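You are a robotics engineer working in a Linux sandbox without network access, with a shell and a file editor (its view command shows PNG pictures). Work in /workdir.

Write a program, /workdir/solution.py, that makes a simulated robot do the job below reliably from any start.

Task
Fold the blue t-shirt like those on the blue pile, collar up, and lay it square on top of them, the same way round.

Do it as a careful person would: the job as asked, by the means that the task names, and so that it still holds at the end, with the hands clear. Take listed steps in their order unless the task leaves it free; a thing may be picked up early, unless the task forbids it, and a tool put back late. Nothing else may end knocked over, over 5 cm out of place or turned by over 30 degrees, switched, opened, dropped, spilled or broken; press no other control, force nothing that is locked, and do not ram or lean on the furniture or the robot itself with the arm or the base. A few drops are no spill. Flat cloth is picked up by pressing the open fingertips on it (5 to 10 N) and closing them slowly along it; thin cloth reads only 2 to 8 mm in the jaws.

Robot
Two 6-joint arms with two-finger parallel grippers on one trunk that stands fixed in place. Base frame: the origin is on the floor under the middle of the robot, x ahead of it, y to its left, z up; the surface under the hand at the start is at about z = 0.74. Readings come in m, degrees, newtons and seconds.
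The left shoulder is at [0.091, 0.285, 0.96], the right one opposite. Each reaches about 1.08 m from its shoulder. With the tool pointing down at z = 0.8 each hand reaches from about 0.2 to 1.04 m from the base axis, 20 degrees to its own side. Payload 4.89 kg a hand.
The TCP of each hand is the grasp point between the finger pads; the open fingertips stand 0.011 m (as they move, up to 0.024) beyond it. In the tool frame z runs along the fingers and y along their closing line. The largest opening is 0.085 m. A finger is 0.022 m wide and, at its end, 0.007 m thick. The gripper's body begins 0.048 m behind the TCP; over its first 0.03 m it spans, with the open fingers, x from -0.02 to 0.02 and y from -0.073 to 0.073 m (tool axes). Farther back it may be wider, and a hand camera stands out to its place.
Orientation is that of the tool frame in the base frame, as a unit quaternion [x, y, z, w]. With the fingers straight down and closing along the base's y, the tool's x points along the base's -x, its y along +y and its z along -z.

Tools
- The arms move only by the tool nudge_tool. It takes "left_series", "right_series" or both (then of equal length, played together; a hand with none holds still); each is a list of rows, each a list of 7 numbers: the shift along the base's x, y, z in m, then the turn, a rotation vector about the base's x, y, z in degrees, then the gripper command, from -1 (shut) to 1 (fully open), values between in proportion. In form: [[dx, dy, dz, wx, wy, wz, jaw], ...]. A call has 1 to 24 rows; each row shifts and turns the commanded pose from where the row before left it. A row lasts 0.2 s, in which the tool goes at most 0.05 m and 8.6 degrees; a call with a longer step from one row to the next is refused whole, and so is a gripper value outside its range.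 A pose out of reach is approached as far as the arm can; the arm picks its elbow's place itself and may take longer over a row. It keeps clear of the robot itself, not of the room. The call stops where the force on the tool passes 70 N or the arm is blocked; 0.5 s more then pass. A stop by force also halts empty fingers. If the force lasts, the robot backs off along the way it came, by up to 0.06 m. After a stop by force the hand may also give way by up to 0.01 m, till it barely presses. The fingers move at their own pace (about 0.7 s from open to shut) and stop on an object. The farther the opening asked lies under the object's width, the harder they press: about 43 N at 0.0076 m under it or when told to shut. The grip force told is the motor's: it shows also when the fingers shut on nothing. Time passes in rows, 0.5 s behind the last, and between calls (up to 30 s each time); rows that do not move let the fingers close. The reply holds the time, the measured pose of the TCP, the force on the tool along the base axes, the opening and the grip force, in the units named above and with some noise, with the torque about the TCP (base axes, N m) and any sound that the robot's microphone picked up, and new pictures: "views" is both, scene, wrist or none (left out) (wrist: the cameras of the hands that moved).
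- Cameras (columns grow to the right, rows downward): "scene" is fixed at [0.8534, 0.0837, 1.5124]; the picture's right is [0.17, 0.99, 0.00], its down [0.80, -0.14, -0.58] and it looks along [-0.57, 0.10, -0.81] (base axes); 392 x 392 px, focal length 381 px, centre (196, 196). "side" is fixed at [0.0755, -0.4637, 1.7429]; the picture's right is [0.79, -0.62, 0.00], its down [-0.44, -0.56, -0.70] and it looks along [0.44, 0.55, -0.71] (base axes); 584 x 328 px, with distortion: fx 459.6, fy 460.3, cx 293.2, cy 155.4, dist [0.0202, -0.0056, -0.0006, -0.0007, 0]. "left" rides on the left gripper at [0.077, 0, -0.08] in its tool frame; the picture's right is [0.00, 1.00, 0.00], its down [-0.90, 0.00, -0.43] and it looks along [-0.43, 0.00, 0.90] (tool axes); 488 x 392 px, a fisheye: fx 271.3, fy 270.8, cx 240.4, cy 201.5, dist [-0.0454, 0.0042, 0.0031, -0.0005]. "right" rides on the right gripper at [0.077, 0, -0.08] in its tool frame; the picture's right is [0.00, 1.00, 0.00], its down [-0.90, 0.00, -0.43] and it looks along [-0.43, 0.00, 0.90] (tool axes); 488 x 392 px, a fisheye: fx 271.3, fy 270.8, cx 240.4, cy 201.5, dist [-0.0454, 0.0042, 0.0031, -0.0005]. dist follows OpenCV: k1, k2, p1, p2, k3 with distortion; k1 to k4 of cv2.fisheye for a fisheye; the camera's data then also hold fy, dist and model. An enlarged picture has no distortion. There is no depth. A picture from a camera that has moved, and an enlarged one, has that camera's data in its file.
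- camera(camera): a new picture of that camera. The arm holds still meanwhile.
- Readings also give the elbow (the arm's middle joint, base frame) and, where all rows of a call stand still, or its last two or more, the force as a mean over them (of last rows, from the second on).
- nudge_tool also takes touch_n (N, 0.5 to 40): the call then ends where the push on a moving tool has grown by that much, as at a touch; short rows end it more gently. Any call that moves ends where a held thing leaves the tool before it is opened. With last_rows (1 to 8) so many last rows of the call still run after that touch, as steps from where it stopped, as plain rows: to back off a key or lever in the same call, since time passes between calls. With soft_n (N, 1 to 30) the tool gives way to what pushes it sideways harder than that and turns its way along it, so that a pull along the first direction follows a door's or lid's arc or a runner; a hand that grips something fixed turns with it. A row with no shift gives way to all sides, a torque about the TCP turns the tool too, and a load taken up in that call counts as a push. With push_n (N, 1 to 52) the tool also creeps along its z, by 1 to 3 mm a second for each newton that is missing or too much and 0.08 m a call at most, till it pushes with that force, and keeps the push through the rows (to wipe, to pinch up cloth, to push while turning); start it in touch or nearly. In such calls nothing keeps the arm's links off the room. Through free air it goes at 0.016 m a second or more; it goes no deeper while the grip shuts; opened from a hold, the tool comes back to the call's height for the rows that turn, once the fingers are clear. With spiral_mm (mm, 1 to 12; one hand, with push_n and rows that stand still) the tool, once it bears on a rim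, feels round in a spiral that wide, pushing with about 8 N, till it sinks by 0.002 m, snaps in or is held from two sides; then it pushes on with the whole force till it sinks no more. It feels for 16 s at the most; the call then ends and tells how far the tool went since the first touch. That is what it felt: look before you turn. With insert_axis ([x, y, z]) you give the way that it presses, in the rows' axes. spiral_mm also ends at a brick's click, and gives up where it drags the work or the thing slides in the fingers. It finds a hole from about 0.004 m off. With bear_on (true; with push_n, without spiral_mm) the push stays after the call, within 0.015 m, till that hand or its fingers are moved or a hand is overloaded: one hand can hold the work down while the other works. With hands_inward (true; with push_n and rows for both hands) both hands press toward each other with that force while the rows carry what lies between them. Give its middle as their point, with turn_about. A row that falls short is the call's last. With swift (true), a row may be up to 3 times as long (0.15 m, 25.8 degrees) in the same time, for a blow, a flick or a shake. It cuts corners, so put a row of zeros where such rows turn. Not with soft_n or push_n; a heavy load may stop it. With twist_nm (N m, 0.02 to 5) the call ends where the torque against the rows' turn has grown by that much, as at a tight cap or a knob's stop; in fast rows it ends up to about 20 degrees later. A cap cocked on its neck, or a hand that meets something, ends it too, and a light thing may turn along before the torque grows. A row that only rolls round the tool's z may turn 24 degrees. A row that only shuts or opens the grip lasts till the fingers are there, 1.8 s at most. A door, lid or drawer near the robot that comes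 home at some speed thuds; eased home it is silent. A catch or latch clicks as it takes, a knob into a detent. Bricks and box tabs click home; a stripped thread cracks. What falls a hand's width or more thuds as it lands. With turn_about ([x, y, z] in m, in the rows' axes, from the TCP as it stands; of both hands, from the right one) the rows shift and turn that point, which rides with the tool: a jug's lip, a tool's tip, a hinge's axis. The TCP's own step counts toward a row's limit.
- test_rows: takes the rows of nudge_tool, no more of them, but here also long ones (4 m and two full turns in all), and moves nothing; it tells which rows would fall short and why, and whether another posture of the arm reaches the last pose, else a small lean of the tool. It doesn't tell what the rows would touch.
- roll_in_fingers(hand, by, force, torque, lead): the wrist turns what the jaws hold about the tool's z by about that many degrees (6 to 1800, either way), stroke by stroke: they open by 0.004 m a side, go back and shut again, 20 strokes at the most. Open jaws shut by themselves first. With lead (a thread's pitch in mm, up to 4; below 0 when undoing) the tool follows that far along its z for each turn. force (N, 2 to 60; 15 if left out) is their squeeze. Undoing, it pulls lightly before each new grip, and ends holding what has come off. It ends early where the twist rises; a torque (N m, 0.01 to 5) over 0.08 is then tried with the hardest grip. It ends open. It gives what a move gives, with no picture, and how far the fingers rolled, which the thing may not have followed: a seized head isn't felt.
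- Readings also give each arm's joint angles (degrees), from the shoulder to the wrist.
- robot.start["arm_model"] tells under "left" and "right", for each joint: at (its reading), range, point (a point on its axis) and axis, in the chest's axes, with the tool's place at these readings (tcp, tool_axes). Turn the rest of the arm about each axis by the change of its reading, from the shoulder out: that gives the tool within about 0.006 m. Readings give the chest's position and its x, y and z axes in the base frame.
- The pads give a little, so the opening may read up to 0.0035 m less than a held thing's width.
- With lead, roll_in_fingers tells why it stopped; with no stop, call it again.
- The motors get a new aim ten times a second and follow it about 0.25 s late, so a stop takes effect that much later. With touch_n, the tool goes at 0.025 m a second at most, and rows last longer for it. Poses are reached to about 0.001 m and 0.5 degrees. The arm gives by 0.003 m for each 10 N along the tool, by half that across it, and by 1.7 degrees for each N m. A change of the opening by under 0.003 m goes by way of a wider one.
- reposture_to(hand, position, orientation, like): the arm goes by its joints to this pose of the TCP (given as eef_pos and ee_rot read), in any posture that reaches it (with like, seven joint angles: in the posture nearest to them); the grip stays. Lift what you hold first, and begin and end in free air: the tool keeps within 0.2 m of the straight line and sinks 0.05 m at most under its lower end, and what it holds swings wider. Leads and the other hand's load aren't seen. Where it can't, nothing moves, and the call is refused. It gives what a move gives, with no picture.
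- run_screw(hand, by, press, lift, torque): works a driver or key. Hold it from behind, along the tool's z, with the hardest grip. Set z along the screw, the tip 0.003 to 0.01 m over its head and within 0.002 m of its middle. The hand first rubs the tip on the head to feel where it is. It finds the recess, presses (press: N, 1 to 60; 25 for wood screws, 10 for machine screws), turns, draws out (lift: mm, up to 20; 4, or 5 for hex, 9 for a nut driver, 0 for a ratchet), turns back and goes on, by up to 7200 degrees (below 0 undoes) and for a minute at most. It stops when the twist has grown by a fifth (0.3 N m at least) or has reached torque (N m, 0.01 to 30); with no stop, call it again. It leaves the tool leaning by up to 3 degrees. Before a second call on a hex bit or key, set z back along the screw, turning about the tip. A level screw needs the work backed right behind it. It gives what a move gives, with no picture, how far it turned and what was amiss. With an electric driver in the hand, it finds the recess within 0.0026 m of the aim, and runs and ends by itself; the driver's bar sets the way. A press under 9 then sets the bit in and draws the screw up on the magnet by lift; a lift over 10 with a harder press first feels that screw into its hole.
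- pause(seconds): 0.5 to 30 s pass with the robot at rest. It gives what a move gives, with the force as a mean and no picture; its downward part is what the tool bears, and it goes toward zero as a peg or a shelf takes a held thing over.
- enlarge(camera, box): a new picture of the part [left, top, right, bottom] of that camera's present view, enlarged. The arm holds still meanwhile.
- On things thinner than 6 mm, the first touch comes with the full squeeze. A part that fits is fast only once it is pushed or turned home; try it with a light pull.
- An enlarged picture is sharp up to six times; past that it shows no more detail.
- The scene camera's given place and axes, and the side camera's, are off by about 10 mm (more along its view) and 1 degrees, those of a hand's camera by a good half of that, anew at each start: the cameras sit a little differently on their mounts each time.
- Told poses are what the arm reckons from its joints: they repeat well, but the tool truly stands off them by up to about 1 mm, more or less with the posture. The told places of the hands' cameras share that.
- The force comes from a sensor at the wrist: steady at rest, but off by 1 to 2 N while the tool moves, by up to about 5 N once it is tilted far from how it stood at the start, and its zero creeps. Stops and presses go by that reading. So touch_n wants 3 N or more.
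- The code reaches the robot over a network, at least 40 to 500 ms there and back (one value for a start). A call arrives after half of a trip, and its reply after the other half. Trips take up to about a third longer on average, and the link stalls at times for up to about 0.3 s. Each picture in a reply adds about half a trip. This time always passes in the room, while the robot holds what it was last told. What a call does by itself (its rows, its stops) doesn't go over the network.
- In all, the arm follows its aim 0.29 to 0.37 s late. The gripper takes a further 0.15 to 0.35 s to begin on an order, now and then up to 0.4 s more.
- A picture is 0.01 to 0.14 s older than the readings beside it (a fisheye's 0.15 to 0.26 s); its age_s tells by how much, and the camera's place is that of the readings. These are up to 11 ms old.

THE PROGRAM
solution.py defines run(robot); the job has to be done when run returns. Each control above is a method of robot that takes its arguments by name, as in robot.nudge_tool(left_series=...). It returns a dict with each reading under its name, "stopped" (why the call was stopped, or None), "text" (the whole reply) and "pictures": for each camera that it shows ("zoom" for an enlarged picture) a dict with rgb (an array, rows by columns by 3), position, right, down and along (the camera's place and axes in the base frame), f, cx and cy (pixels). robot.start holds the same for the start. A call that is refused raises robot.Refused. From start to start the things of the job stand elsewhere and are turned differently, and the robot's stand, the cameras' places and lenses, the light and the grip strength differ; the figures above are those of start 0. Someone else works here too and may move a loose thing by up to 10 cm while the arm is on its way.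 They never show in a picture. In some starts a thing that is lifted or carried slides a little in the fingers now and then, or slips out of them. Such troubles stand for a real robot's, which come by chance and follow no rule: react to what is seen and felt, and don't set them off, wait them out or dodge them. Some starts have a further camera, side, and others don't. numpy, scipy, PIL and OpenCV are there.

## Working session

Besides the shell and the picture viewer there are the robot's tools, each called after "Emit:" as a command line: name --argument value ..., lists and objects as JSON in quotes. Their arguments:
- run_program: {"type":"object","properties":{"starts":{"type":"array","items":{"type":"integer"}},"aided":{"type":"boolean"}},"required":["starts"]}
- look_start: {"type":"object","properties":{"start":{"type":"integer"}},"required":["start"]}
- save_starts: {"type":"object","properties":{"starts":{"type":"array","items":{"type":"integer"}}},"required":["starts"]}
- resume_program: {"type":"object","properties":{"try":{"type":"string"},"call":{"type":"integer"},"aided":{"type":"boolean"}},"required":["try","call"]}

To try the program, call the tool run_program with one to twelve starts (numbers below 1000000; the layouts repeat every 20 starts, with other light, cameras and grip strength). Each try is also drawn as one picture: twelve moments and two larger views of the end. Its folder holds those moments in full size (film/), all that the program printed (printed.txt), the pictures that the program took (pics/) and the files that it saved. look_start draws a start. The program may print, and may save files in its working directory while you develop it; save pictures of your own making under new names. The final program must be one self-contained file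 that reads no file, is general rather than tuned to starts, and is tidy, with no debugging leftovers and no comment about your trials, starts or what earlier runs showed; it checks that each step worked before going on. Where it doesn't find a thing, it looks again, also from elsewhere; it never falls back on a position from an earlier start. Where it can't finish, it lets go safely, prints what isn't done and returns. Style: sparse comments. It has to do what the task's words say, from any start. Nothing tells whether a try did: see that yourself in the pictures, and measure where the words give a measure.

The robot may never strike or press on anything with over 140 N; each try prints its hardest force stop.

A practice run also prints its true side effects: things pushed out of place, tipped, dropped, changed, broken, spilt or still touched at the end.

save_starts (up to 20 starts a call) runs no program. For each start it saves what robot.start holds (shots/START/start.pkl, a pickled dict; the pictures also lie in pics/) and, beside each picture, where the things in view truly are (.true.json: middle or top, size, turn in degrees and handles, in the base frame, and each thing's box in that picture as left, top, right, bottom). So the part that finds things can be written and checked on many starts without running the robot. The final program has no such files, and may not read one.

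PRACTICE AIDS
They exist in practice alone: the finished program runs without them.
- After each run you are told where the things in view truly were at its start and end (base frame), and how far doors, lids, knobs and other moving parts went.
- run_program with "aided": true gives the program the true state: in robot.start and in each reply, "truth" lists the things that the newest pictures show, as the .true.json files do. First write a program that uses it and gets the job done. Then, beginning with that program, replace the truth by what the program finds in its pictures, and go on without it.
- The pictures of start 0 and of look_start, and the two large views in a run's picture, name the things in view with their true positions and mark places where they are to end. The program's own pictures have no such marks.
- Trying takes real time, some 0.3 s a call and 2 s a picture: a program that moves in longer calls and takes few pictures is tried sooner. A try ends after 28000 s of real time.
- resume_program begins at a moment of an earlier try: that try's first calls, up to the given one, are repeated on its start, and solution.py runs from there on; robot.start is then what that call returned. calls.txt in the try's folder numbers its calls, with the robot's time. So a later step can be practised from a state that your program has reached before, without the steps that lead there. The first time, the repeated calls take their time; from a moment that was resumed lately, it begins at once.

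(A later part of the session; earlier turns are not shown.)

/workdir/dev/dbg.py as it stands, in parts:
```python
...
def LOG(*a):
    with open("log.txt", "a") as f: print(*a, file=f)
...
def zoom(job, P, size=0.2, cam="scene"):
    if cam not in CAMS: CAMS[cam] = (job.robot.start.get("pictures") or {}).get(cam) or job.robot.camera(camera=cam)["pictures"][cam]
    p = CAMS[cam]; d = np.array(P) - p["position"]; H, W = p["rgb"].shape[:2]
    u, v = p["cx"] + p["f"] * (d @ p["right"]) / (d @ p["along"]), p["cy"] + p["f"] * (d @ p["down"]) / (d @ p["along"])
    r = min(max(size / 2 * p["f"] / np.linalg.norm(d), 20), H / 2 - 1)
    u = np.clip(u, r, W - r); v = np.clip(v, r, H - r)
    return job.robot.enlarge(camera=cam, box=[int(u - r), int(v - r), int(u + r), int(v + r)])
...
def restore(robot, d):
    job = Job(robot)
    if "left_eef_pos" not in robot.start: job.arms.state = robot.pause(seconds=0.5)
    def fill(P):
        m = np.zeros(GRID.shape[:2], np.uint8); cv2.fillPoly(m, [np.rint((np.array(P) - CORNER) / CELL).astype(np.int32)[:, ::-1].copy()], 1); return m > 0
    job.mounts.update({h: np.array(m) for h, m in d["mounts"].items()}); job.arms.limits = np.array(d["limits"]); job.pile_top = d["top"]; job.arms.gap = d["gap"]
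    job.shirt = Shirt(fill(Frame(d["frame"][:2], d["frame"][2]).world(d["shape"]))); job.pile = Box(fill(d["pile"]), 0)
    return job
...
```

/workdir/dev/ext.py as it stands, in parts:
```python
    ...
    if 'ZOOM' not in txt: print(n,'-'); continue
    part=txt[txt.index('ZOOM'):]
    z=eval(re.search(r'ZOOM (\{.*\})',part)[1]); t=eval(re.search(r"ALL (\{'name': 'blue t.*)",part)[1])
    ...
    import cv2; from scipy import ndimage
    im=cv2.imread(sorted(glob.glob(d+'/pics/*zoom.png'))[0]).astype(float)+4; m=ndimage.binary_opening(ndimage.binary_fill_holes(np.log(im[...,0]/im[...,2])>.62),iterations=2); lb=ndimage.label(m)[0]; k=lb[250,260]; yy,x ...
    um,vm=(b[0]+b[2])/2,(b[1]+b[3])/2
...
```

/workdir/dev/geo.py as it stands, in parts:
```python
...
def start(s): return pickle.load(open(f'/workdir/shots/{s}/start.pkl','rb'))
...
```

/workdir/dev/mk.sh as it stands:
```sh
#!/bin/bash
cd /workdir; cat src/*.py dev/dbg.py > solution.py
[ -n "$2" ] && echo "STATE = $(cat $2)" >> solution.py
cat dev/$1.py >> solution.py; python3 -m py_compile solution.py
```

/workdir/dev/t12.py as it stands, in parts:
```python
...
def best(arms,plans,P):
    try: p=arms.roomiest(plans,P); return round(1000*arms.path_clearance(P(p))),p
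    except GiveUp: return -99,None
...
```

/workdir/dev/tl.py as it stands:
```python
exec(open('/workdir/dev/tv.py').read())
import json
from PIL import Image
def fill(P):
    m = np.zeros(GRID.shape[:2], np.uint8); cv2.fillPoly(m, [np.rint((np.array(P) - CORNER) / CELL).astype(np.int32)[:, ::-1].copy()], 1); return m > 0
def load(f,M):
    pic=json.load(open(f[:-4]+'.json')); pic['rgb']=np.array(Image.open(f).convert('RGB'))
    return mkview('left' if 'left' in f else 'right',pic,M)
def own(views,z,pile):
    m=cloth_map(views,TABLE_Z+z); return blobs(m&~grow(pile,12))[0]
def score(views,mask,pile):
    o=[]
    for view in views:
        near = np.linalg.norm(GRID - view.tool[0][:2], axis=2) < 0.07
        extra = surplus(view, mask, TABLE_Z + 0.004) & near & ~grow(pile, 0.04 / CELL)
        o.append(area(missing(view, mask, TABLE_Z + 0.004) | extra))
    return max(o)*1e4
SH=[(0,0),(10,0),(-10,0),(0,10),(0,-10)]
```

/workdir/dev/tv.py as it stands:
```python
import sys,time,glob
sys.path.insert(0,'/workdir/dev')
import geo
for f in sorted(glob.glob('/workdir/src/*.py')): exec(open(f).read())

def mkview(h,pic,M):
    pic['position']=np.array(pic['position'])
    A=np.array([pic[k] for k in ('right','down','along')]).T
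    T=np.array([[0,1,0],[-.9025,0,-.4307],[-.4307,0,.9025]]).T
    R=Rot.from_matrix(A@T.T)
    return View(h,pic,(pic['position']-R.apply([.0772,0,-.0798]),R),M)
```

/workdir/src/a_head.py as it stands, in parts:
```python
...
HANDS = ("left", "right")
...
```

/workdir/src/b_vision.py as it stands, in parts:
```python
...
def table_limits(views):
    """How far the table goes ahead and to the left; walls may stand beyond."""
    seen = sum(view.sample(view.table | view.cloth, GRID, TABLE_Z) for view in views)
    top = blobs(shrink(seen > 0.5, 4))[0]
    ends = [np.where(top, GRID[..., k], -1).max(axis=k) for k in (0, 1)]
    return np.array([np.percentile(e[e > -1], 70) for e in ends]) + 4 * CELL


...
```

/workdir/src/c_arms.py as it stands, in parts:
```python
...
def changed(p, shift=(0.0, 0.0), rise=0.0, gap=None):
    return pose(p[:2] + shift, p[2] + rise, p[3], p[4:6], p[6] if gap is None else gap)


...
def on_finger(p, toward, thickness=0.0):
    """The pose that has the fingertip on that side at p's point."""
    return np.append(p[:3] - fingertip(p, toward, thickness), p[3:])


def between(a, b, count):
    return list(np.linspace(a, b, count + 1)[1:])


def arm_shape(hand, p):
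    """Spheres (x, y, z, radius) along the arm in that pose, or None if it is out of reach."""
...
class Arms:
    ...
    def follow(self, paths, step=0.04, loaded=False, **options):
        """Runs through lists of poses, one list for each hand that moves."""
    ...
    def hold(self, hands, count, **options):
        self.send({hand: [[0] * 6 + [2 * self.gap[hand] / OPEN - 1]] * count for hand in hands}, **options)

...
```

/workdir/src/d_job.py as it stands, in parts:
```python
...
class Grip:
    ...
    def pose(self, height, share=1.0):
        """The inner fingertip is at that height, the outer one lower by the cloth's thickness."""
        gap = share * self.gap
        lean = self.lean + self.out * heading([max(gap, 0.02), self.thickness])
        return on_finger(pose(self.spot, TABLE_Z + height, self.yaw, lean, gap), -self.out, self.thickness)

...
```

View /workdir/runs/029_start11/film.png

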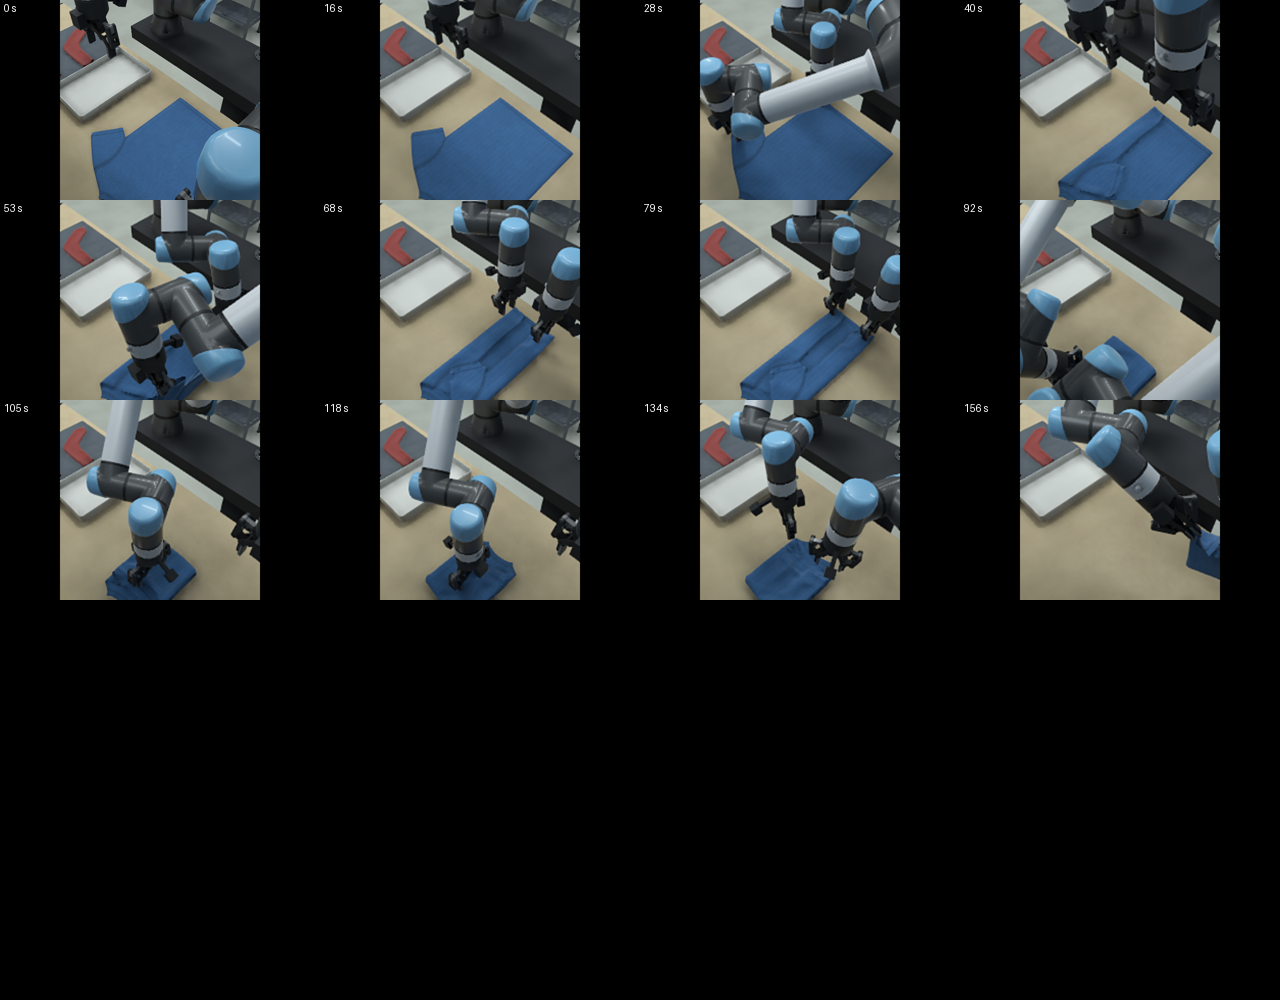

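```bash
cd /workdir; grep -H "^limits" runs/02[4-9]*/log.txt | sed 's/runs.//; s/.log.txt:limits//' | awk '{split($1,a,"start"); print a[2]%20, $0}' | sort -n | awk '{printf "%s %s %s %s | ", $1,$2,$3,$4; if (NR%4==0) print ""}'; echo; cat > dev/t14.py <<'E'
exec(open('/workdir/dev/tl.py').read())
import re
for f in sorted(glob.glob('/workdir/runs/02[4-9]*/log.txt'),key=lambda f:int(re.search(r'start(\d+)',f)[1])%20):
    txt=open(f).read()
    m=re.search(r'limits \[(\S+)\s+(\S+)\s*\]',txt)
    if not m: continue
    lim=float(m[2]); best=(-1,)
    for m in re.finditer(r'l:(\[.*?\])(\[.*?\])',txt):
        p=np.array(eval(m[1])+eval(m[2])+[0.]); s=arm_shape('left',p)
        if s is None: continue
        s=s[18:]; k=(s[:,1]+s[:,3]).argmax(); best=max(best,(round(s[k,1]+s[k,3],3).item(),k//9+2,s[k,[0,2]].round(2).tolist(),p[:6].tolist()))
    print(f.split('/')[3],lim,round(1000*(lim-best[0])),best,'LEANT' if 'leant' in txt else '')
E
python3 dev/t14.py; python3 - <<'E'
import cv2,glob,numpy as np
fs=sorted(glob.glob('/workdir/runs/029_start1/pics/*left.png'))
ims=[cv2.imread(f) for f in (fs[0],fs[1],fs[3])]+[cv2.resize(cv2.imread(f),(488,392)) for f in sorted(glob.glob('/workdir/shots/1/pics/*.png')) if 'right' not in f]
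while len(ims)<6: ims.append(ims[0]*0)
cv2.imwrite('/workdir/my/s.png',np.vstack([np.hstack(ims[:3]),np.hstack(ims[3:6])]))
E
```

```text
0 028_start100 [0.982 0.69 | 0 029_start0 [0.982 0.686] | 1 027_start1 [0.978 0.712] | 1 029_start1 [0.978 0.712] | 
2 026_start2 [0.878 0.592] | 2 028_start1222 [0.878 0.592] | 3 027_start3 [0.98 0.638] | 3 029_start3 [0.982 0.638] | 
4 028_start3344 [0.88 0.59] | 4 029_start4 [0.88 0.59] | 5 026_start5 [0.88 0.636] | 5 028_start45 [0.88 0.636] | 
5 029_start5 [0.88 0.636] | 6 028_start5666 [0.93 0.592] | 6 029_start6 [0.93 0.588] | 7 026_start7 [0.934 0.594] | 
7 028_start707 [0.93 0.59] | 8 027_start8 [0.928 0.588] | 8 029_start8 [0.928 0.586] | 9 027_start9 [0.93 0.59] | 
9 029_start9 [0.93 0.59] | 10 027_start10 [0.882 0.592] | 10 028_start470 [0.882 0.592] | 11 026_start11 [0.928 0.59 | 
11 027_start11 [0.928 0.59 | 11 029_start11 [0.928 0.59 | 12 026_start12 [1.032 0.69 | 12 027_start12 [1.034 0.69 | 
12 028_start61212 [1.03 0.69] | 13 026_start13 [0.93 0.59] | 13 028_start8813 [0.928 0.588] | 14 026_start14 [0.928 0.59 | 
14 027_start14 [0.928 0.59 | 14 029_start14 [0.928 0.59 | 15 026_start15 [0.884 0.692] | 15 027_start15 [0.884 0.692] | 
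15 028_start20015 [0.878 0.686] | 16 026_start16 [0.93 0.598] | 16 027_start16 [0.93 0.598] | 16 028_start333336 [0.93 0.603] | 
17 026_start17 [0.878 0.59 | 17 027_start17 [0.878 0.59 | 18 026_start18 [0.934 0.59 | 18 027_start18 [0.932 0.59 | 
18 029_start18 [0.934 0.59 | 19 026_start19 [0.982 0.696] | 19 028_start919 [0.978 0.692] | 19 029_start19 [0.982 0.696] | 

028_start100 0.69 4 (0.686, np.int64(4), [0.42, 1.09], [0.535, 0.569, 0.809, -20.0, 10.0, 0.0]) 
029_start0 0.686 53 (0.633, np.int64(4), [0.45, 1.26], [0.513, 0.516, 0.981, 0.0, 18.0, -5.0]) 
024_start0 0.686 5 (0.681, np.int64(4), [0.43, 1.08], [0.543, 0.56, 0.804, -25.0, 10.0, 0.0]) 
029_start1 0.712 6 (0.706, np.int64(4), [0.44, 1.1], [0.483, 0.625, 0.833, -20.0, 26.0, -8.0]) LEANT
024_start1 0.71 -1 (0.711, np.int64(7), [0.56, 0.95], [0.523, 0.668, 0.857, -25.0, 10.0, -16.0]) 
027_start1 0.712 6 (0.706, np.int64(7), [0.55, 0.95], [0.518, 0.688, 0.862, -20.0, 10.0, -32.0]) 
026_start2 0.592 0 (0.592, np.int64(9), [0.42, 0.88], [0.418, 0.583, 0.869, -20.0, 10.0, -38.0]) 
024_start2 0.594 8 (0.586, np.int64(7), [0.45, 0.96], [0.414, 0.57, 0.867, -21.0, 10.0, -33.0]) 
028_start1222 0.592 3 (0.589, np.int64(9), [0.4, 0.87], [0.399, 0.58, 0.867, -15.0, 10.0, -39.0]) 
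027_start3 0.638 3 (0.635, np.int64(4), [0.52, 1.1], [0.62, 0.597, 0.862, -13.0, 10.0, -24.0]) 
029_start3 0.638 4 (0.634, np.int64(4), [0.52, 1.1], [0.617, 0.596, 0.86, -14.0, 10.0, -24.0]) 
024_start3 0.638 15 (0.623, np.int64(4), [0.53, 1.1], [0.629, 0.581, 0.859, -19.0, 10.0, -24.0]) 
029_start4 0.59 1 (0.589, np.int64(4), [0.46, 1.25], [0.474, 0.406, 0.97, 12.0, 25.0, 6.0]) 
028_start3344 0.59 2 (0.588, np.int64(4), [0.46, 1.25], [0.474, 0.405, 0.97, 12.0, 25.0, 6.0]) 
024_start4 0.59 13 (0.577, np.int64(4), [0.44, 1.11], [0.531, 0.529, 0.861, -16.0, 10.0, -24.0]) 
024_start5 0.636 2 (0.634, np.int64(7), [0.47, 0.96], [0.48, 0.59, 0.861, -12.0, -10.0, -17.0]) 
028_start45 0.636 5 (0.631, np.int64(4), [0.4, 1.26], [0.431, 0.464, 0.98, 16.0, 25.0, 7.0]) 
029_start5 0.636 1 (0.635, np.int64(4), [0.43, 1.26], [0.463, 0.464, 0.979, 15.0, 25.0, 7.0]) 
026_start5 0.636 13 (0.623, np.int64(7), [0.51, 0.96], [0.485, 0.604, 0.864, -12.0, 10.0, -32.0]) 
029_start6 0.588 10 (0.578, np.int64(4), [0.38, 1.1], [0.477, 0.536, 0.857, -29.0, 10.0, -24.0]) 
024_start6 0.59 18 (0.572, np.int64(4), [0.4, 1.1], [0.489, 0.526, 0.858, -35.0, 10.0, -24.0]) 
028_start5666 0.592 12 (0.58, np.int64(4), [0.38, 1.11], [0.477, 0.54, 0.863, -30.0, 10.0, -24.0]) 
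028_start707 0.59 10 (0.58, np.int64(4), [0.55, 1.11], [0.629, 0.525, 0.858, -37.0, 10.0, -24.0]) 
024_start7 0.594 3 (0.591, np.int64(4), [0.46, 1.09], [0.639, 0.515, 0.861, -42.0, -10.0, -17.0]) 
026_start7 0.594 16 (0.578, np.int64(4), [0.57, 1.1], [0.65, 0.526, 0.858, -42.0, 10.0, -25.0]) 
024_start8 0.588 7 (0.581, np.int64(4), [0.45, 1.12], [0.54, 0.503, 0.856, -33.0, 10.0, -17.0]) 
029_start8 0.586 36 (0.55, np.int64(4), [0.43, 1.26], [0.467, 0.409, 0.982, 0.0, 18.0, -5.0]) 
027_start8 0.588 16 (0.572, np.int64(4), [0.45, 1.11], [0.536, 0.522, 0.859, -28.0, 10.0, -24.0]) 
024_start9 0.59 0 (0.59, np.int64(4), [0.45, 1.1], [0.54, 0.545, 0.858, -23.0, 10.0, -24.0]) 
027_start9 0.59 9 (0.581, np.int64(4), [0.4, 1.05], [0.54, 0.427, 0.784, 5.0, -1.0, 1.0]) 
029_start9 0.59 2 (0.588, np.int64(4), [0.45, 1.26], [0.462, 0.423, 0.98, 5.0, 26.0, 2.0]) 
027_start10 0.592 1 (0.591, np.int64(4), [0.34, 1.26], [0.367, 0.433, 0.98, 9.0, 25.0, 4.0]) 
024_start10 0.596 11 (0.585, np.int64(7), [0.47, 0.95], [0.435, 0.554, 0.859, -20.0, 10.0, -24.0]) 
028_start470 0.592 4 (0.588, np.int64(4), [0.34, 1.26], [0.368, 0.432, 0.979, 7.0, 25.0, 3.0]) 
024_start11 0.59 1 (0.589, np.int64(7), [0.48, 0.95], [0.448, 0.558, 0.861, -15.0, 10.0, -25.0]) 
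029_start11 0.59 -73 (0.663, np.int64(9), [0.44, 1.06], [0.437, 0.657, 1.053, 3.0, 8.0, -59.0]) LEANT
027_start11 0.59 2 (0.588, np.int64(4), [0.37, 1.26], [0.389, 0.415, 0.98, 13.0, 25.0, 6.0]) 
026_start11 0.59 1 (0.589, np.int64(7), [0.48, 0.96], [0.454, 0.57, 0.864, -15.0, 10.0, -32.0]) 
026_start12 0.69 12 (0.678, np.int64(4), [0.59, 1.08], [0.691, 0.573, 0.806, -40.0, 10.0, -8.0]) 
028_start61212 0.69 6 (0.684, np.int64(4), [0.65, 1.08], [0.672, 0.573, 0.806, -34.0, 25.0, -8.0]) 
027_start12 0.69 1 (0.689, np.int64(4), [0.52, 1.08], [0.715, 0.629, 0.86, -34.0, -10.0, -16.0]) 
026_start13 0.59 3 (0.587, np.int64(7), [0.6, 0.96], [0.57, 0.568, 0.864, -15.0, 10.0, -32.0]) 
028_start8813 0.588 4 (0.584, np.int64(7), [0.57, 0.96], [0.549, 0.565, 0.862, -10.0, 10.0, -32.0]) 
027_start14 0.59 10 (0.58, np.int64(4), [0.33, 1.12], [0.43, 0.517, 0.86, -14.0, 10.0, -17.0]) 
026_start14 0.59 9 (0.581, np.int64(4), [0.35, 1.12], [0.445, 0.512, 0.86, -19.0, 10.0, -16.0]) 
029_start14 0.59 2 (0.588, np.int64(4), [0.31, 1.09], [0.412, 0.454, 0.807, -14.0, 11.0, 0.0]) 
026_start15 0.692 79 (0.613, np.int64(4), [0.28, 1.26], [0.356, 0.524, 0.986, 0.0, 18.0, -5.0]) 
027_start15 0.692 31 (0.661, np.int64(7), [0.46, 0.95], [0.409, 0.64, 0.863, -19.0, 25.0, -32.0]) 
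028_start20015 0.686 30 (0.656, np.int64(7), [0.47, 0.93], [0.402, 0.632, 0.861, -19.0, 40.0, -32.0]) 
028_start333336 0.603 7 (0.596, np.int64(4), [0.44, 1.1], [0.578, 0.447, 0.832, 1.0, 0.0, 0.0]) 
027_start16 0.598 2 (0.596, np.int64(7), [0.61, 0.96], [0.577, 0.58, 0.865, -20.0, 10.0, -33.0]) 
026_start16 0.598 6 (0.592, np.int64(4), [0.39, 1.08], [0.578, 0.447, 0.833, 1.0, -10.0, 0.0]) 
026_start17 0.59 9 (0.581, np.int64(4), [0.34, 1.07], [0.525, 0.546, 0.861, -7.0, -10.0, -24.0]) 
027_start17 0.59 5 (0.585, np.int64(4), [0.5, 1.26], [0.514, 0.384, 0.98, 23.0, 24.0, 9.0]) 
026_start18 0.59 20 (0.57, np.int64(4), [0.42, 1.08], [0.508, 0.451, 0.806, -44.0, 10.0, -8.0]) 
027_start18 0.59 4 (0.586, np.int64(4), [0.45, 1.12], [0.541, 0.505, 0.855, -38.0, 10.0, -16.0]) 
029_start18 0.59 12 (0.578, np.int64(4), [0.44, 1.12], [0.53, 0.5, 0.858, -38.0, 9.0, -17.0]) 
026_start19 0.696 2 (0.694, np.int64(4), [0.45, 1.09], [0.566, 0.573, 0.809, -32.0, 10.0, 0.0]) 
029_start19 0.696 11 (0.685, np.int64(4), [0.44, 1.09], [0.554, 0.564, 0.808, -26.0, 10.0, 0.0]) 
028_start919 0.692 5 (0.687, np.int64(4), [0.44, 1.08], [0.554, 0.567, 0.807, -26.0, 10.0, 0.0]) 
```

View /workdir/my/s.png

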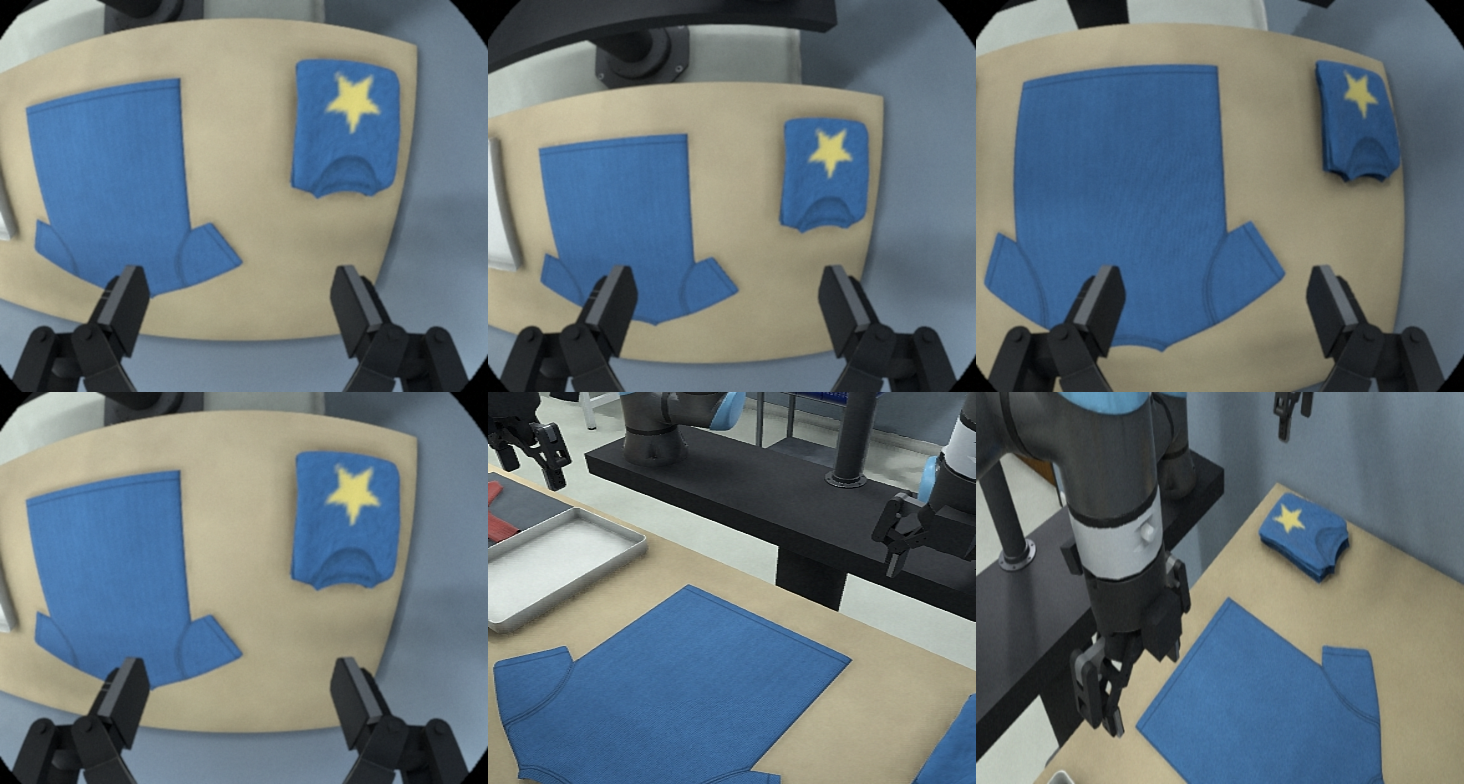

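```bash
cd /workdir; sed -i 's/view.sample(view.table | view.cloth, GRID, TABLE_Z)/view.sample(view.table, GRID, TABLE_Z)/' src/b_vision.py; cat > dev/t15.py <<'E'
exec(open('/workdir/dev/tl.py').read())
import re
for d in sorted(glob.glob('/workdir/runs/02[7-8]*'),key=lambda f:int(re.search(r'start(\d+)',f)[1])%20):
    s=json.load(open(d+'/s0.json')); M={h:np.array(m) for h,m in s['mounts'].items()}
    fs=[f for f in sorted(glob.glob(d+'/pics/*.png')) if '/000_' not in f][:6]
    print(d[14:],np.round(s['limits'],3),table_limits([load(f,M) for f in fs]).round(3))
E
python3 dev/t15.py; for n in 0 3 5 8; do echo == $n; grep -A22 "FIRE" runs/029_start$n/log.txt | grep -v TRUTH | cut -c1-220; done; tail -5 runs/029_start11/calls.txt | cut -c1-200
```

```text
028_start100 [0.982 0.69 ] [0.982 0.69 ]
027_start1 [0.978 0.712] [0.978 0.692]
028_start1222 [0.878 0.592] [0.878 0.588]
027_start3 [0.98  0.638] [0.98  0.638]
028_start3344 [0.88 0.59] [0.88 0.59]
028_start45 [0.88  0.636] [0.88  0.636]
028_start5666 [0.93  0.592] [0.93  0.592]
028_start707 [0.93 0.59] [0.93 0.59]
027_start8 [0.928 0.588] [0.928 0.588]
027_start9 [0.93 0.59] [0.93  0.588]
027_start10 [0.882 0.592] [0.882 0.592]
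028_start470 [0.882 0.592] [0.882 0.591]
027_start11 [0.928 0.59 ] [0.928 0.588]
028_start61212 [1.03 0.69] [1.03 0.69]
027_start12 [1.034 0.69 ] [1.034 0.688]
028_start8813 [0.928 0.588] [0.928 0.588]
027_start14 [0.928 0.59 ] [0.928 0.59 ]
027_start15 [0.884 0.692] [0.884 0.692]
028_start20015 [0.878 0.686] [0.878 0.686]
028_start333336 [0.93  0.603] [0.93 0.59]
027_start16 [0.93  0.598] [0.93  0.592]
027_start17 [0.878 0.59 ] [0.878 0.59 ]
027_start18 [0.932 0.59 ] [0.932 0.59 ]
028_start919 [0.978 0.692] [0.978 0.692]
== 0
FIRE ('miss', 1, 'left')
[27.2|38] n2 l:[0.656, -0.161, 0.806][7, 1, -2] F[-1.0, 0.0] g44.1/0 r:[0.327, -0.012, 0.806][-36, -1, -1] F[-0.2, -0.8] g48.8/0 
[28.6|40] n2 l:[0.658, -0.163, 0.754][7, 0, -1] F[-5.1, 8.3] g48.8/4 r:[0.327, -0.012, 0.747][-36, -1, -1] F[0.0, -0.9] g48.8/0 
[30.6|52] n5P l:[0.658, -0.162, 0.751][7, 0, -1] F[-4.9, 6.6] g48.4/3 r:[0.327, -0.01, 0.738][-36, -1, -2] F[0.7, 7.1] g48.8/1 
[33.1|75] n7P l:[0.654, -0.14, 0.755][7, 1, -4] F[-5.1, 5.4] g32.4/27 r:[0.341, 0.007, 0.742][-36, -3, -3] F[-1.3, 5.7] g3.1/34 
[35.9|112] n9 l:[0.65, 0.04, 0.844][-1, 1, 17] F[-1.0, 0.8] g32.4/26 r:[0.342, 0.048, 0.782][-1, 1, 17] F[0.2, -0.3] g3.1/35 
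[38.4|141] n7 l:[0.652, 0.161, 0.767][-9, 0, 34] F[-1.7, 0.1] g32.4/27 r:[0.343, 0.088, 0.766][34, 1, 34] F[0.6, 0.0] g3.1/34 
[41.1|167] n9 l:[0.654, 0.174, 0.825][-9, 1, 34] F[-1.3, -1.0] g40.6/0 r:[0.337, 0.099, 0.824][34, 0, 34] F[0.7, 0.6] g40.2/0 
[44.2|171] n10 l:[0.522, 0.252, 1.081][0, 8, 0] F[-1.5, 0.2] g85.0/0 r:[0.521, 0.022, 1.08][0, 8, 0] F[-0.1, -0.1] g85.0/0 
shirt [0.311, 0.141] -1.7 [[0.336, 0.217], [0.008, 0.092]] [[0.338, 0.258], [0.004, 0.164]]
[49.3|179] n14 l:[0.638, -0.073, 0.806][6, 0, -2] F[-1.0, 0.3] g44.5/0 r:[0.45, -0.18, 1.02][0, 0, 0] F[0.8, -1.1] g85.0/0 
[51.4|186] n2 l:[0.639, -0.073, 0.748][6, 0, -2] F[-0.5, 0.6] g44.5/0 
[53.4|202] n5P l:[0.639, -0.073, 0.743][6, 0, -2] F[-0.5, 7.5] g44.9/1 
[55.8|224] n7P l:[0.637, -0.051, 0.745][7, 0, -4] F[-2.5, 6.4] g5.1/31 
[57.2|238] n8 l:[0.636, -0.051, 0.746][6, 0, -2] F[-0.4, -0.7] g4.3/43 stopped in row 3 (left hand): the held thing left the tool; the commanded pose is now the measured one stopped in row 3 (left hand): the held thing l
[58.4|250] n1 l:[0.636, -0.051, 0.748][7, 0, 0] F[-0.5, -1.9] g4.3/43 
[61.4|280] n10 l:[0.642, -0.1, 0.798][6, 0, 1] F[-0.2, 0.6] g40.6/0 
MOVED/FAILED lay_over
[65.3|290] n14 l:[0.517, 0.248, 1.08][0, 8, 0] F[-1.8, 0.0] g85.0/0 r:[0.516, 0.019, 1.08][0, 8, 0] F[-0.6, 0.0] g85.0/0 
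shirt [0.309, 0.142] -2.5 [[0.338, 0.237], [0.011, 0.095]] [[0.342, 0.256], [0.004, 0.165]]
== 3
FIRE ('slip', 2, 'lay', 'right', 3)
[54.0|264] n3 l:[0.692, 0.1, 0.827][6, 1, -24] F[0.0, -0.7] g3.6/7 r:[0.382, 0.119, 0.781][-13, 1, -24] F[1.3, -1.1] g3.1/10 
[58.1|300] n8 r:[0.383, 0.109, 0.804][-13, 1, -24] F[1.1, -1.2] g0.0/25 
[60.5|325] n4 l:[0.696, 0.029, 0.766][10, 1, -34] F[-0.1, -0.9] g3.6/7 r:[0.382, 0.096, 0.767][-33, 1, -34] F[1.1, -0.9] g0.0/25 
[63.1|343] n9 l:[0.698, 0.018, 0.826][10, 1, -34] F[0.1, -1.7] g40.3/0 r:[0.378, 0.086, 0.823][-33, 1, -34] F[1.3, -1.9] g40.0/0 
[66.2|346] n11 l:[0.563, 0.165, 1.08][0, 8, 0] F[-0.6, -0.2] g85.1/0 r:[0.562, -0.065, 1.081][0, 8, 0] F[-0.3, 0.2] g85.1/0 
shirt [0.357, 0.043] 2.4 [[0.424, 0.087], [0.002, 0.087]] [[0.422, 0.094], [0.006, 0.107]]
strip c[0.575, 0.057] yaw2.1 L0.433 W0.185 taper-0.016 fill1.01 over0.009
DUMP s2 66.2
[71.4|354] n17 l:[0.363, 0.125, 0.807][-88, -4, 3] F[0.0, 0.3] g41.7/0 r:[0.369, -0.026, 0.807][92, -4, -3] F[0.5, 0.1] g42.0/0 
[73.5|366] n2 l:[0.363, 0.125, 0.748][-88, -4, 3] F[-0.5, 1.1] g41.7/0 r:[0.368, -0.028, 0.748][92, -4, -3] F[0.7, 0.2] g42.0/0 
[75.4|387] n5P l:[0.363, 0.125, 0.744][-88, -4, 3] F[-0.5, 1.5] g42.0/0 r:[0.369, -0.027, 0.741][92, -4, -3] F[0.0, 5.7] g42.0/0 
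[77.3|415] n5P l:[0.363, 0.125, 0.742][-88, -4, 3] F[-0.1, 4.8] g42.0/1 r:[0.369, -0.027, 0.741][92, -4, -3] F[-0.4, 5.9] g42.0/0 
[79.5|469] n7P l:[0.383, 0.126, 0.744][-88, -8, 3] F[-1.5, 5.6] g6.4/4 r:[0.389, -0.027, 0.744][92, -9, -3] F[1.3, 4.3] g3.9/32 
[83.2|560] n14 l:[0.456, 0.129, 0.89][-88, 16, 2] F[-0.2, -0.4] g3.6/32 r:[0.461, -0.025, 0.889][92, 16, -1] F[-0.3, 0.4] g3.6/31 
[86.0|625] n9 l:[0.636, 0.135, 0.773][-88, 32, 1] F[0.5, -0.1] g3.6/32 r:[0.64, -0.018, 0.774][92, 32, 1] F[-1.1, 0.1] g3.6/31 
[88.7|666] n9 l:[0.648, 0.135, 0.834][-88, 32, 1] F[0.3, -0.1] g39.5/0 r:[0.653, -0.018, 0.833][92, 32, 1] F[-1.1, 0.2] g40.3/0 
[92.7|672] n16 l:[0.58, 0.171, 0.98][0, 8, 0] F[0.0, -0.1] g85.1/0 r:[0.58, -0.059, 0.98][0, 8, 0] F[0.0, 0.1] g85.1/0 
packet True c[0.583, 0.059] yaw4.2 L0.224 W0.189 taper0.017 fill0.99 over0.009
== 5
FIRE ('slip', 3, 'lay', 'left', 3)
[67.8|471] n3 l:[0.53, 0.134, 0.863][-85, 22, 3] F[-0.2, 0.8] g3.2/40 r:[0.542, -0.007, 0.864][95, 23, 1] F[-0.8, 0.0] g3.6/34 
[71.2|527] n8 l:[0.539, 0.136, 0.887][-85, 22, 3] F[-0.4, 1.2] g0.0/31 
[73.2|573] n5 l:[0.632, 0.144, 0.774][-85, 32, 3] F[0.1, 1.4] g0.0/32 r:[0.645, 0.002, 0.774][95, 32, 3] F[-0.6, 0.1] g3.6/35 
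[75.6|610] n9 l:[0.644, 0.145, 0.833][-85, 32, 3] F[0.2, 0.9] g40.4/0 r:[0.655, 0.004, 0.833][95, 32, 3] F[-1.1, 0.1] g40.0/0 
[79.6|615] n16 l:[0.58, 0.182, 0.98][0, 8, 0] F[0.0, 0.1] g85.2/0 r:[0.58, -0.049, 0.98][0, 8, 0] F[0.0, -0.3] g85.2/0 
packet True c[0.582, 0.064] yaw15.5 L0.230 W0.185 taper-0.004 fill1.00 over0.008
DUMP s3 79.6
[83.4|623] n14 l:[0.5, 0.279, 1.02][0, 0, 0] F[-0.7, 0.4] g85.2/0 r:[0.582, 0.064, 0.836][-82, 0, 0] F[0.1, -0.3] g85.2/0 
[84.8|630] n3 r:[0.582, 0.065, 0.756][-82, 0, 0] F[-0.1, 0.4] g85.2/0 
[86.4|658] n5P r:[0.582, 0.065, 0.748][-82, 0, 0] F[-0.2, 0.0] g85.2/0 
[88.1|680] n5P r:[0.582, 0.065, 0.741][-82, 0, 0] F[0.3, 0.5] g85.2/0 
[89.7|704] n5P r:[0.582, 0.065, 0.735][-82, 0, 0] F[-0.9, 2.9] g85.2/1 
[95.3|800] n24P r:[0.583, 0.065, 0.735][80, 0, 0] F[-0.2, 4.3] g85.6/1 
[96.1|812] n1P r:[0.583, 0.065, 0.735][86, 0, 0] F[-1.0, 3.9] g85.6/2 
[97.5|827] n4 r:[0.582, 0.065, 0.793][87, 0, 0] F[0.0, -1.1] g85.2/0 
[101.4|831] n16 l:[0.602, 0.179, 0.98][0, 8, 0] F[-0.1, 0.8] g85.2/0 r:[0.602, -0.051, 0.98][0, 8, 0] F[-0.3, -0.2] g85.2/0 
packet True c[0.585, 0.066] yaw177.3 L0.235 W0.185 taper-0.004 fill1.00 over0.007
DUMP s4 101.4
== 8
FIRE ('slip', 4, 'lift', 'right', 12)
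[137.0|1143] n24 l:[0.682, 0.08, 0.988][-82, -2, 53] F[0.1, 0.3] g6.8/19 r:[0.683, -0.051, 0.988][83, 3, -60] F[1.1, 2.1] g7.1/13 
[140.6|1211] n14 l:[0.587, 0.182, 0.989][-28, -10, -8] F[-5.5, -0.5] g7.1/20 r:[0.588, 0.05, 0.987][29, 20, -43] F[5.8, 2.1] g7.1/14 
[144.8|1273] n8 r:[0.596, 0.032, 1.004][29, 20, -43] F[1.8, 2.6] g0.0/27 
[150.8|1351] n24 l:[0.654, 0.062, 0.9][-112, 10, 56] F[1.5, 0.0] g6.5/18 r:[0.655, -0.064, 0.9][114, 12, -56] F[0.7, 2.4] g0.0/27 
[154.4|1410] n14 l:[0.528, 0.056, 0.75][-151, -10, 18] F[0.6, 5.1] g6.5/18 r:[0.529, -0.061, 0.747][153, -10, -18] F[-0.6, 0.8] g0.0/27 
[157.2|1443] n10 l:[0.503, 0.099, 0.785][-151, -10, 18] F[-0.4, -0.4] g40.5/0 r:[0.506, -0.104, 0.787][153, -10, -18] F[-0.5, 0.4] g40.1/0 
MOVED/FAILED lay_over
[162.8|1452] n24 l:[0.6, 0.112, 0.975][-7, 7, 1] F[0.1, 1.0] g83.6/0 r:[0.6, -0.116, 0.974][7, 7, -1] F[0.8, 0.3] g83.6/0 
[164.0|1454] n2 l:[0.604, 0.113, 0.981][0, 8, 0] F[-0.2, 0.4] g83.6/0 r:[0.604, -0.116, 0.98][0, 7, 0] F[0.6, 0.0] g83.6/0 
packet False c[0.625, 0.052] yaw170.8 L0.273 W0.106 taper-0.043 fill0.89 over0.021
DUMP s4 164.0
[166.0|1458] n4 l:[0.604, 0.113, 0.99][0, 8, 0] F[-0.3, 1.2] g83.6/0 r:[0.604, -0.116, 0.99][0, 7, 0] F[0.4, 0.1] g83.6/0 
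[168.2|1459] n7 l:[0.5, 0.28, 1.02][0, 0, 0] F[-0.9, 0.6] g83.6/0 r:[0.45, -0.18, 1.02][0, 0, 0] F[0.1, 0.2] g83.6/0 
80 158.0 s nudge_tool
81 158.2 s camera
82 161.6 s nudge_tool
83 161.7 s camera
84 163.6 s nudge_tool
```

```bash
cd /workdir; python3 - <<'E'
import cv2,glob,numpy as np
cols=[]
for n in (3,4,5,6,9,14,18,19):
    fs=sorted(glob.glob(f'runs/029_start{n}/pics/*zoom.png'))
    ims=[cv2.resize(cv2.imread(f)[70:420,80:430],(330,330),interpolation=cv2.INTER_AREA) for f in fs]; cv2.putText(ims[0],str(n),(3,20),0,.7,(0,0,255),2)
    cols.append(np.hstack(ims))
cv2.imwrite('my/s.png',np.vstack([np.hstack(cols[i:i+2]) for i in range(0,8,2)]))
E
```

```text
(no output)
```

View /workdir/my/s.png

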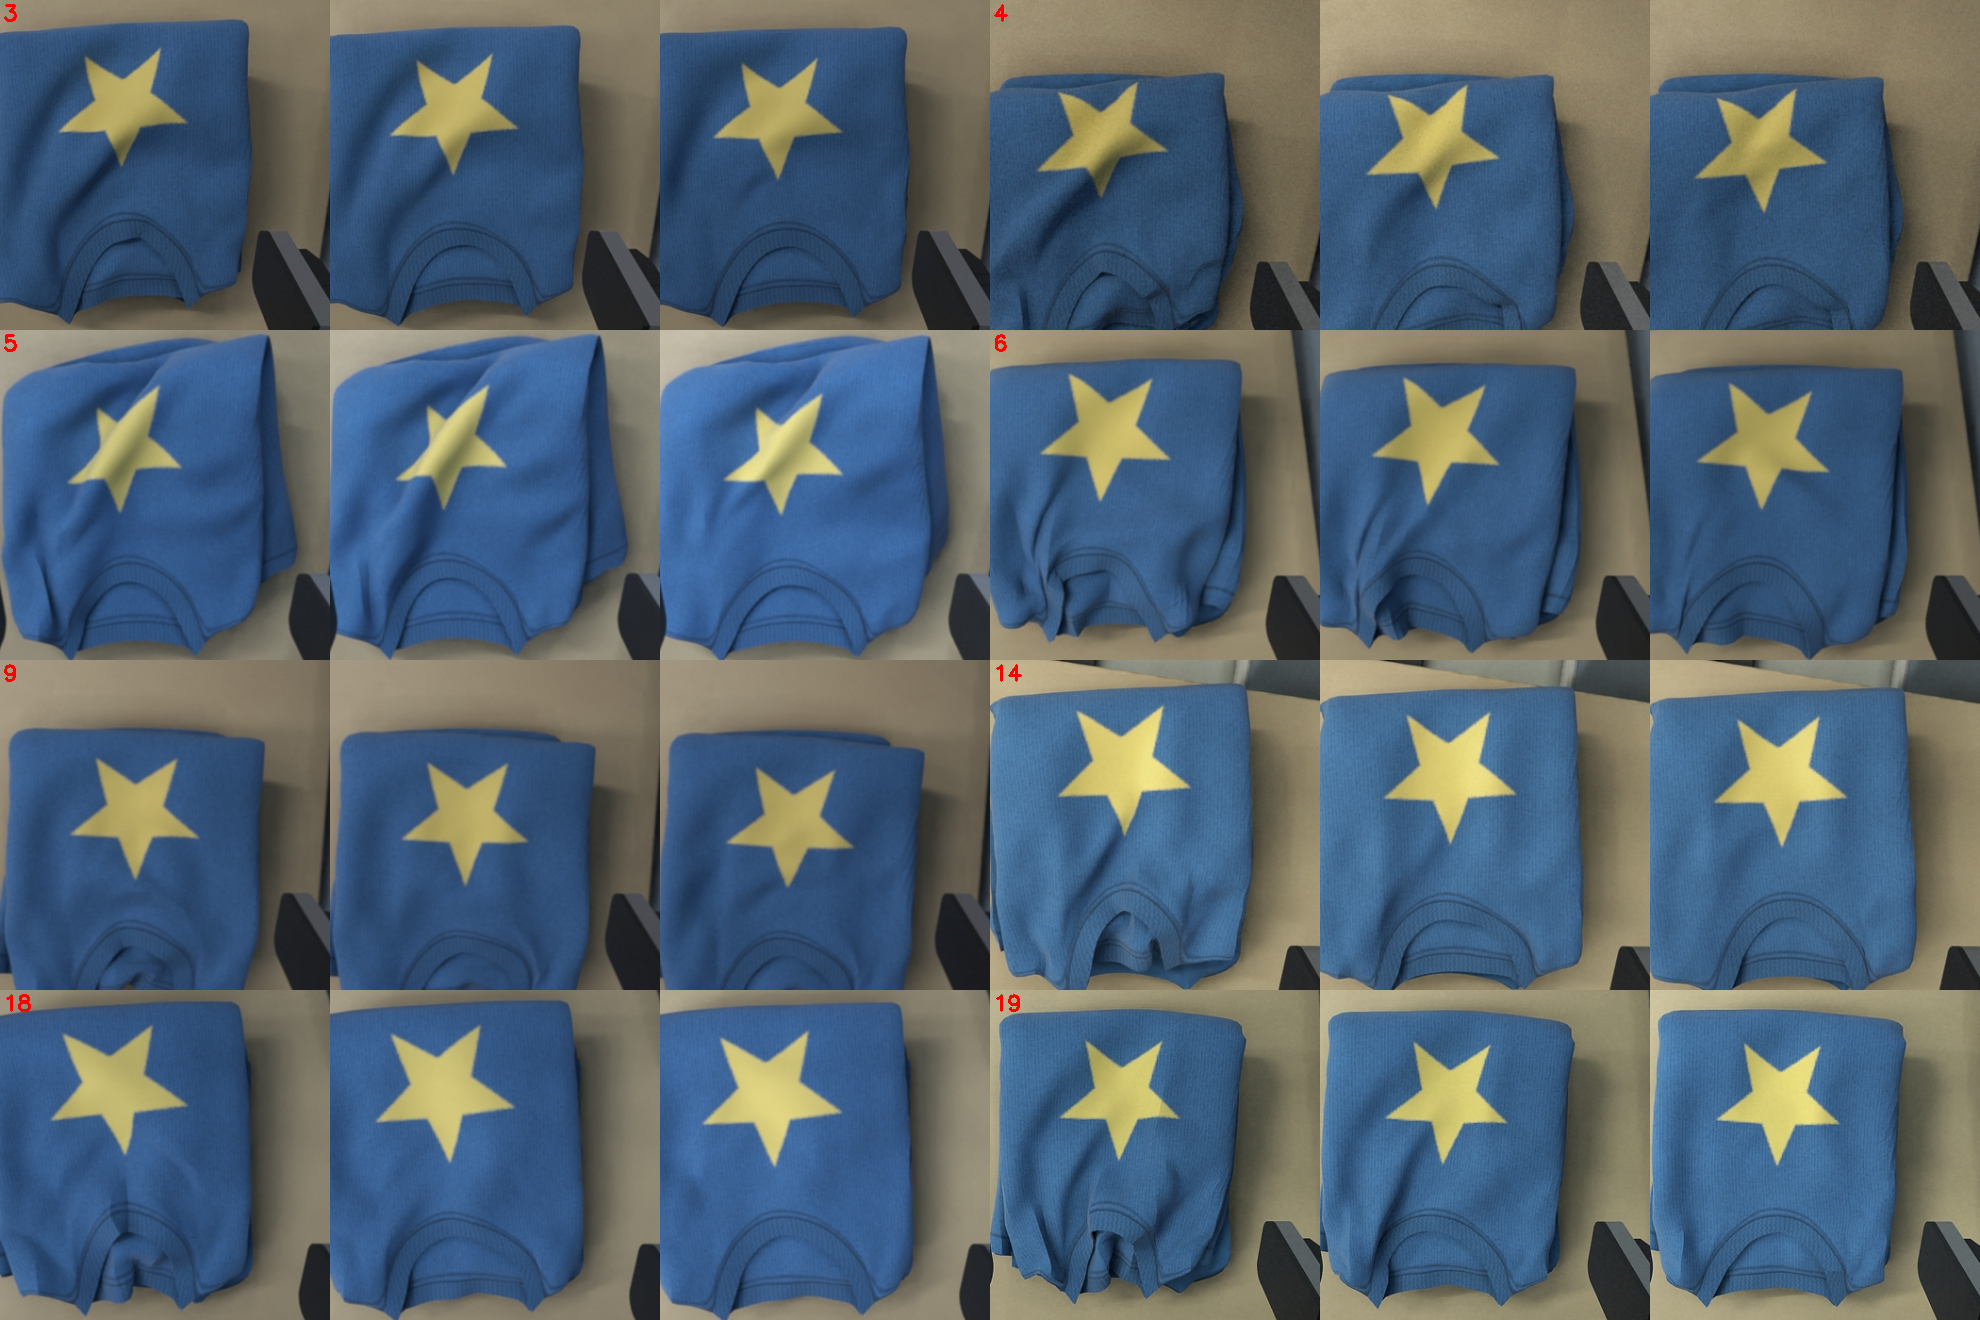

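```bash
cd /workdir; sed -i "s/part=txt\[txt.index('ZOOM'):\]/part=txt[txt.rindex('ZOOM'):]/; s/zoom.png'))\[0\]/zoom.png'))[-1]/" dev/ext.py; python3 dev/ext.py 029; cat > dev/e25.py <<'E'

def run(robot):
    job = restore(robot, STATE); arms = job.arms
    LOG(arms.state["text"])
    for h in HANDS: robot.enlarge(camera=h, box=[160, 170, 330, 340])
    for k in range(3):
        arms.hold(HANDS, 3)
    last = arms.pose("left"); r = arms.pose("right")
    free = on_finger(changed(last, rise=-0.003, gap=0.035), last[4:6])
    arms.follow({"left": between(last, free, 3) + [free, free], "right": [r] * 5}, 0.02)
    for h in HANDS: robot.enlarge(camera=h, box=[160, 170, 330, 340])
E
bash dev/mk.sh e25 runs/029_start11/s5.json
```

```text
 18 y-17 L11, -8   R20, -43 u-114..120 v-120.. 90 L234 W211 | nose u -96,-111 v-23 w187 | top u 82, 80 v-14 w196 | neck 102, -0 mid -12,-17 z33 | pile err -3, 1, 1.0 181.1 0.224 0.186
  6 y -8 L10, -16  R20, -43 u -97..114 v-108.. 96 L211 W204 | nose u -93,-100 v -5 w187 | top u 91, 82 v -7 w195 | neck 102,-27 mid  -6, -8 z37 | pile err -3, 3, 0.9 181.3 0.221 0.187
8 -
 19 y -5 L10, 0    R20, -43 u-111..106 v -91.. 95 L217 W186 | nose u-106,-105 v  1 w186 | top u 69, 91 v-12 w189 | neck 104, -6 mid -12, -4 z35 | pile err -4, 4, 1.0 171.5 0.226 0.177
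1 -
0 -
  9 y  4 L-10, -16 R20, -43 u-103..115 v-104..100 L218 W204 | nose u -99, -88 v  3 w187 | top u 80,100 v-15 w195 | neck  98, -9 mid  -1, -3 z33 | pile err -4, 1, 0.5 179.7 0.228 0.184
  3 y  8 L10, -16  R0, -52  u-104..115 v-120.. 87 L219 W207 | nose u -91, -97 v -1 w184 | top u 87, 89 v-15 w212 | neck 105,  5 mid  -5, -4 z36 | pile err -4, 1, 0.9 179.4 0.230 0.190
 14 y  8 L11, 0    R20, -43 u-108..120 v-101.. 99 L228 W200 | nose u-103,-120 v -7 w186 | top u 89, 82 v  1 w182 | neck  95,  5 mid -17, -3 z35 | pile err -6, 1, 0.7 175.7 0.229 0.180
  4 y 11 L10, -16  R20, -43 u -99..117 v-105.. 98 L216 W203 | nose u -77,-104 v -4 w180 | top u 94, 75 v -4 w190 | neck  94,  8 mid  -8,  2 z40 | pile err -6, 1, 1.5 178.3 0.213 0.188
11 -
  5 y 15 L10, -16  R20, -43 u-118..120 v-107..113 L238 W219 | nose u -83,-124 v  1 w199 | top u 97, 40 v  9 w229 | neck 110, -9 mid -24, 11 z60 | pile err -3,-0, 0.5 177.3 0.235 0.185
                            u-107..116 v-107.. 97 L223 W204 | nose u -94,-106 v -4 w187 | top u 86, 80 v -7 w198 | neck 101, -4 mid -10, -3 z39 | pile err -4, 1, 0.9
                            u   7..  4 v   9..  7 L  9 W  9 | nose u   9,  11 v  8 w  5 | top u  8, 17 v  8 w 14 | neck   5, 11 mid   7,  7 z 8 | pile err  1, 1, 0.3
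```

Emit:
resume_program --try "029_start11" --call 82 --aided true

```text
start 11: the program ran to its end; ended at 169 s after 8 calls; force stops 0; side effects: kid tee is still touched; picture: runs/030_start11/film.png
truly, at the start (base frame, m): blue t-shirt middle [0.521, 0.037, 0.742], its own corners (two of the hem, then the upper outer ends) [[0.285, -0.124, 0.742], [0.294, 0.209, 0.742], [0.642, 0.286, 0.743], [0.629, -0.218, 0.743]], the middle of its top edge [0.724, 0.032, 0.742], 100% lying open; folded blue t-shirt middle [0.401, 0.429, 0.771], turned -79.0 degrees; white order tray middle [0.45, -0.385, 0.76], turned -90.0 degrees; folded blue t-shirt middle [0.411, 0.441, 0.75], turned -81.0 degrees
truly, at the end (base frame, m): blue t-shirt middle [0.388, 0.43, 0.797], its own corners (two of the hem, then the upper outer ends) [[0.454, 0.473, 0.797], [0.483, 0.409, 0.802], [0.402, 0.475, 0.789], [0.384, 0.395, 0.794]], the middle of its top edge [0.475, 0.43, 0.795], 25% lying open; folded blue t-shirt middle [0.401, 0.429, 0.771], turned -79.0 degrees; folded blue t-shirt middle [0.411, 0.441, 0.75], turned -81.0 degrees
```

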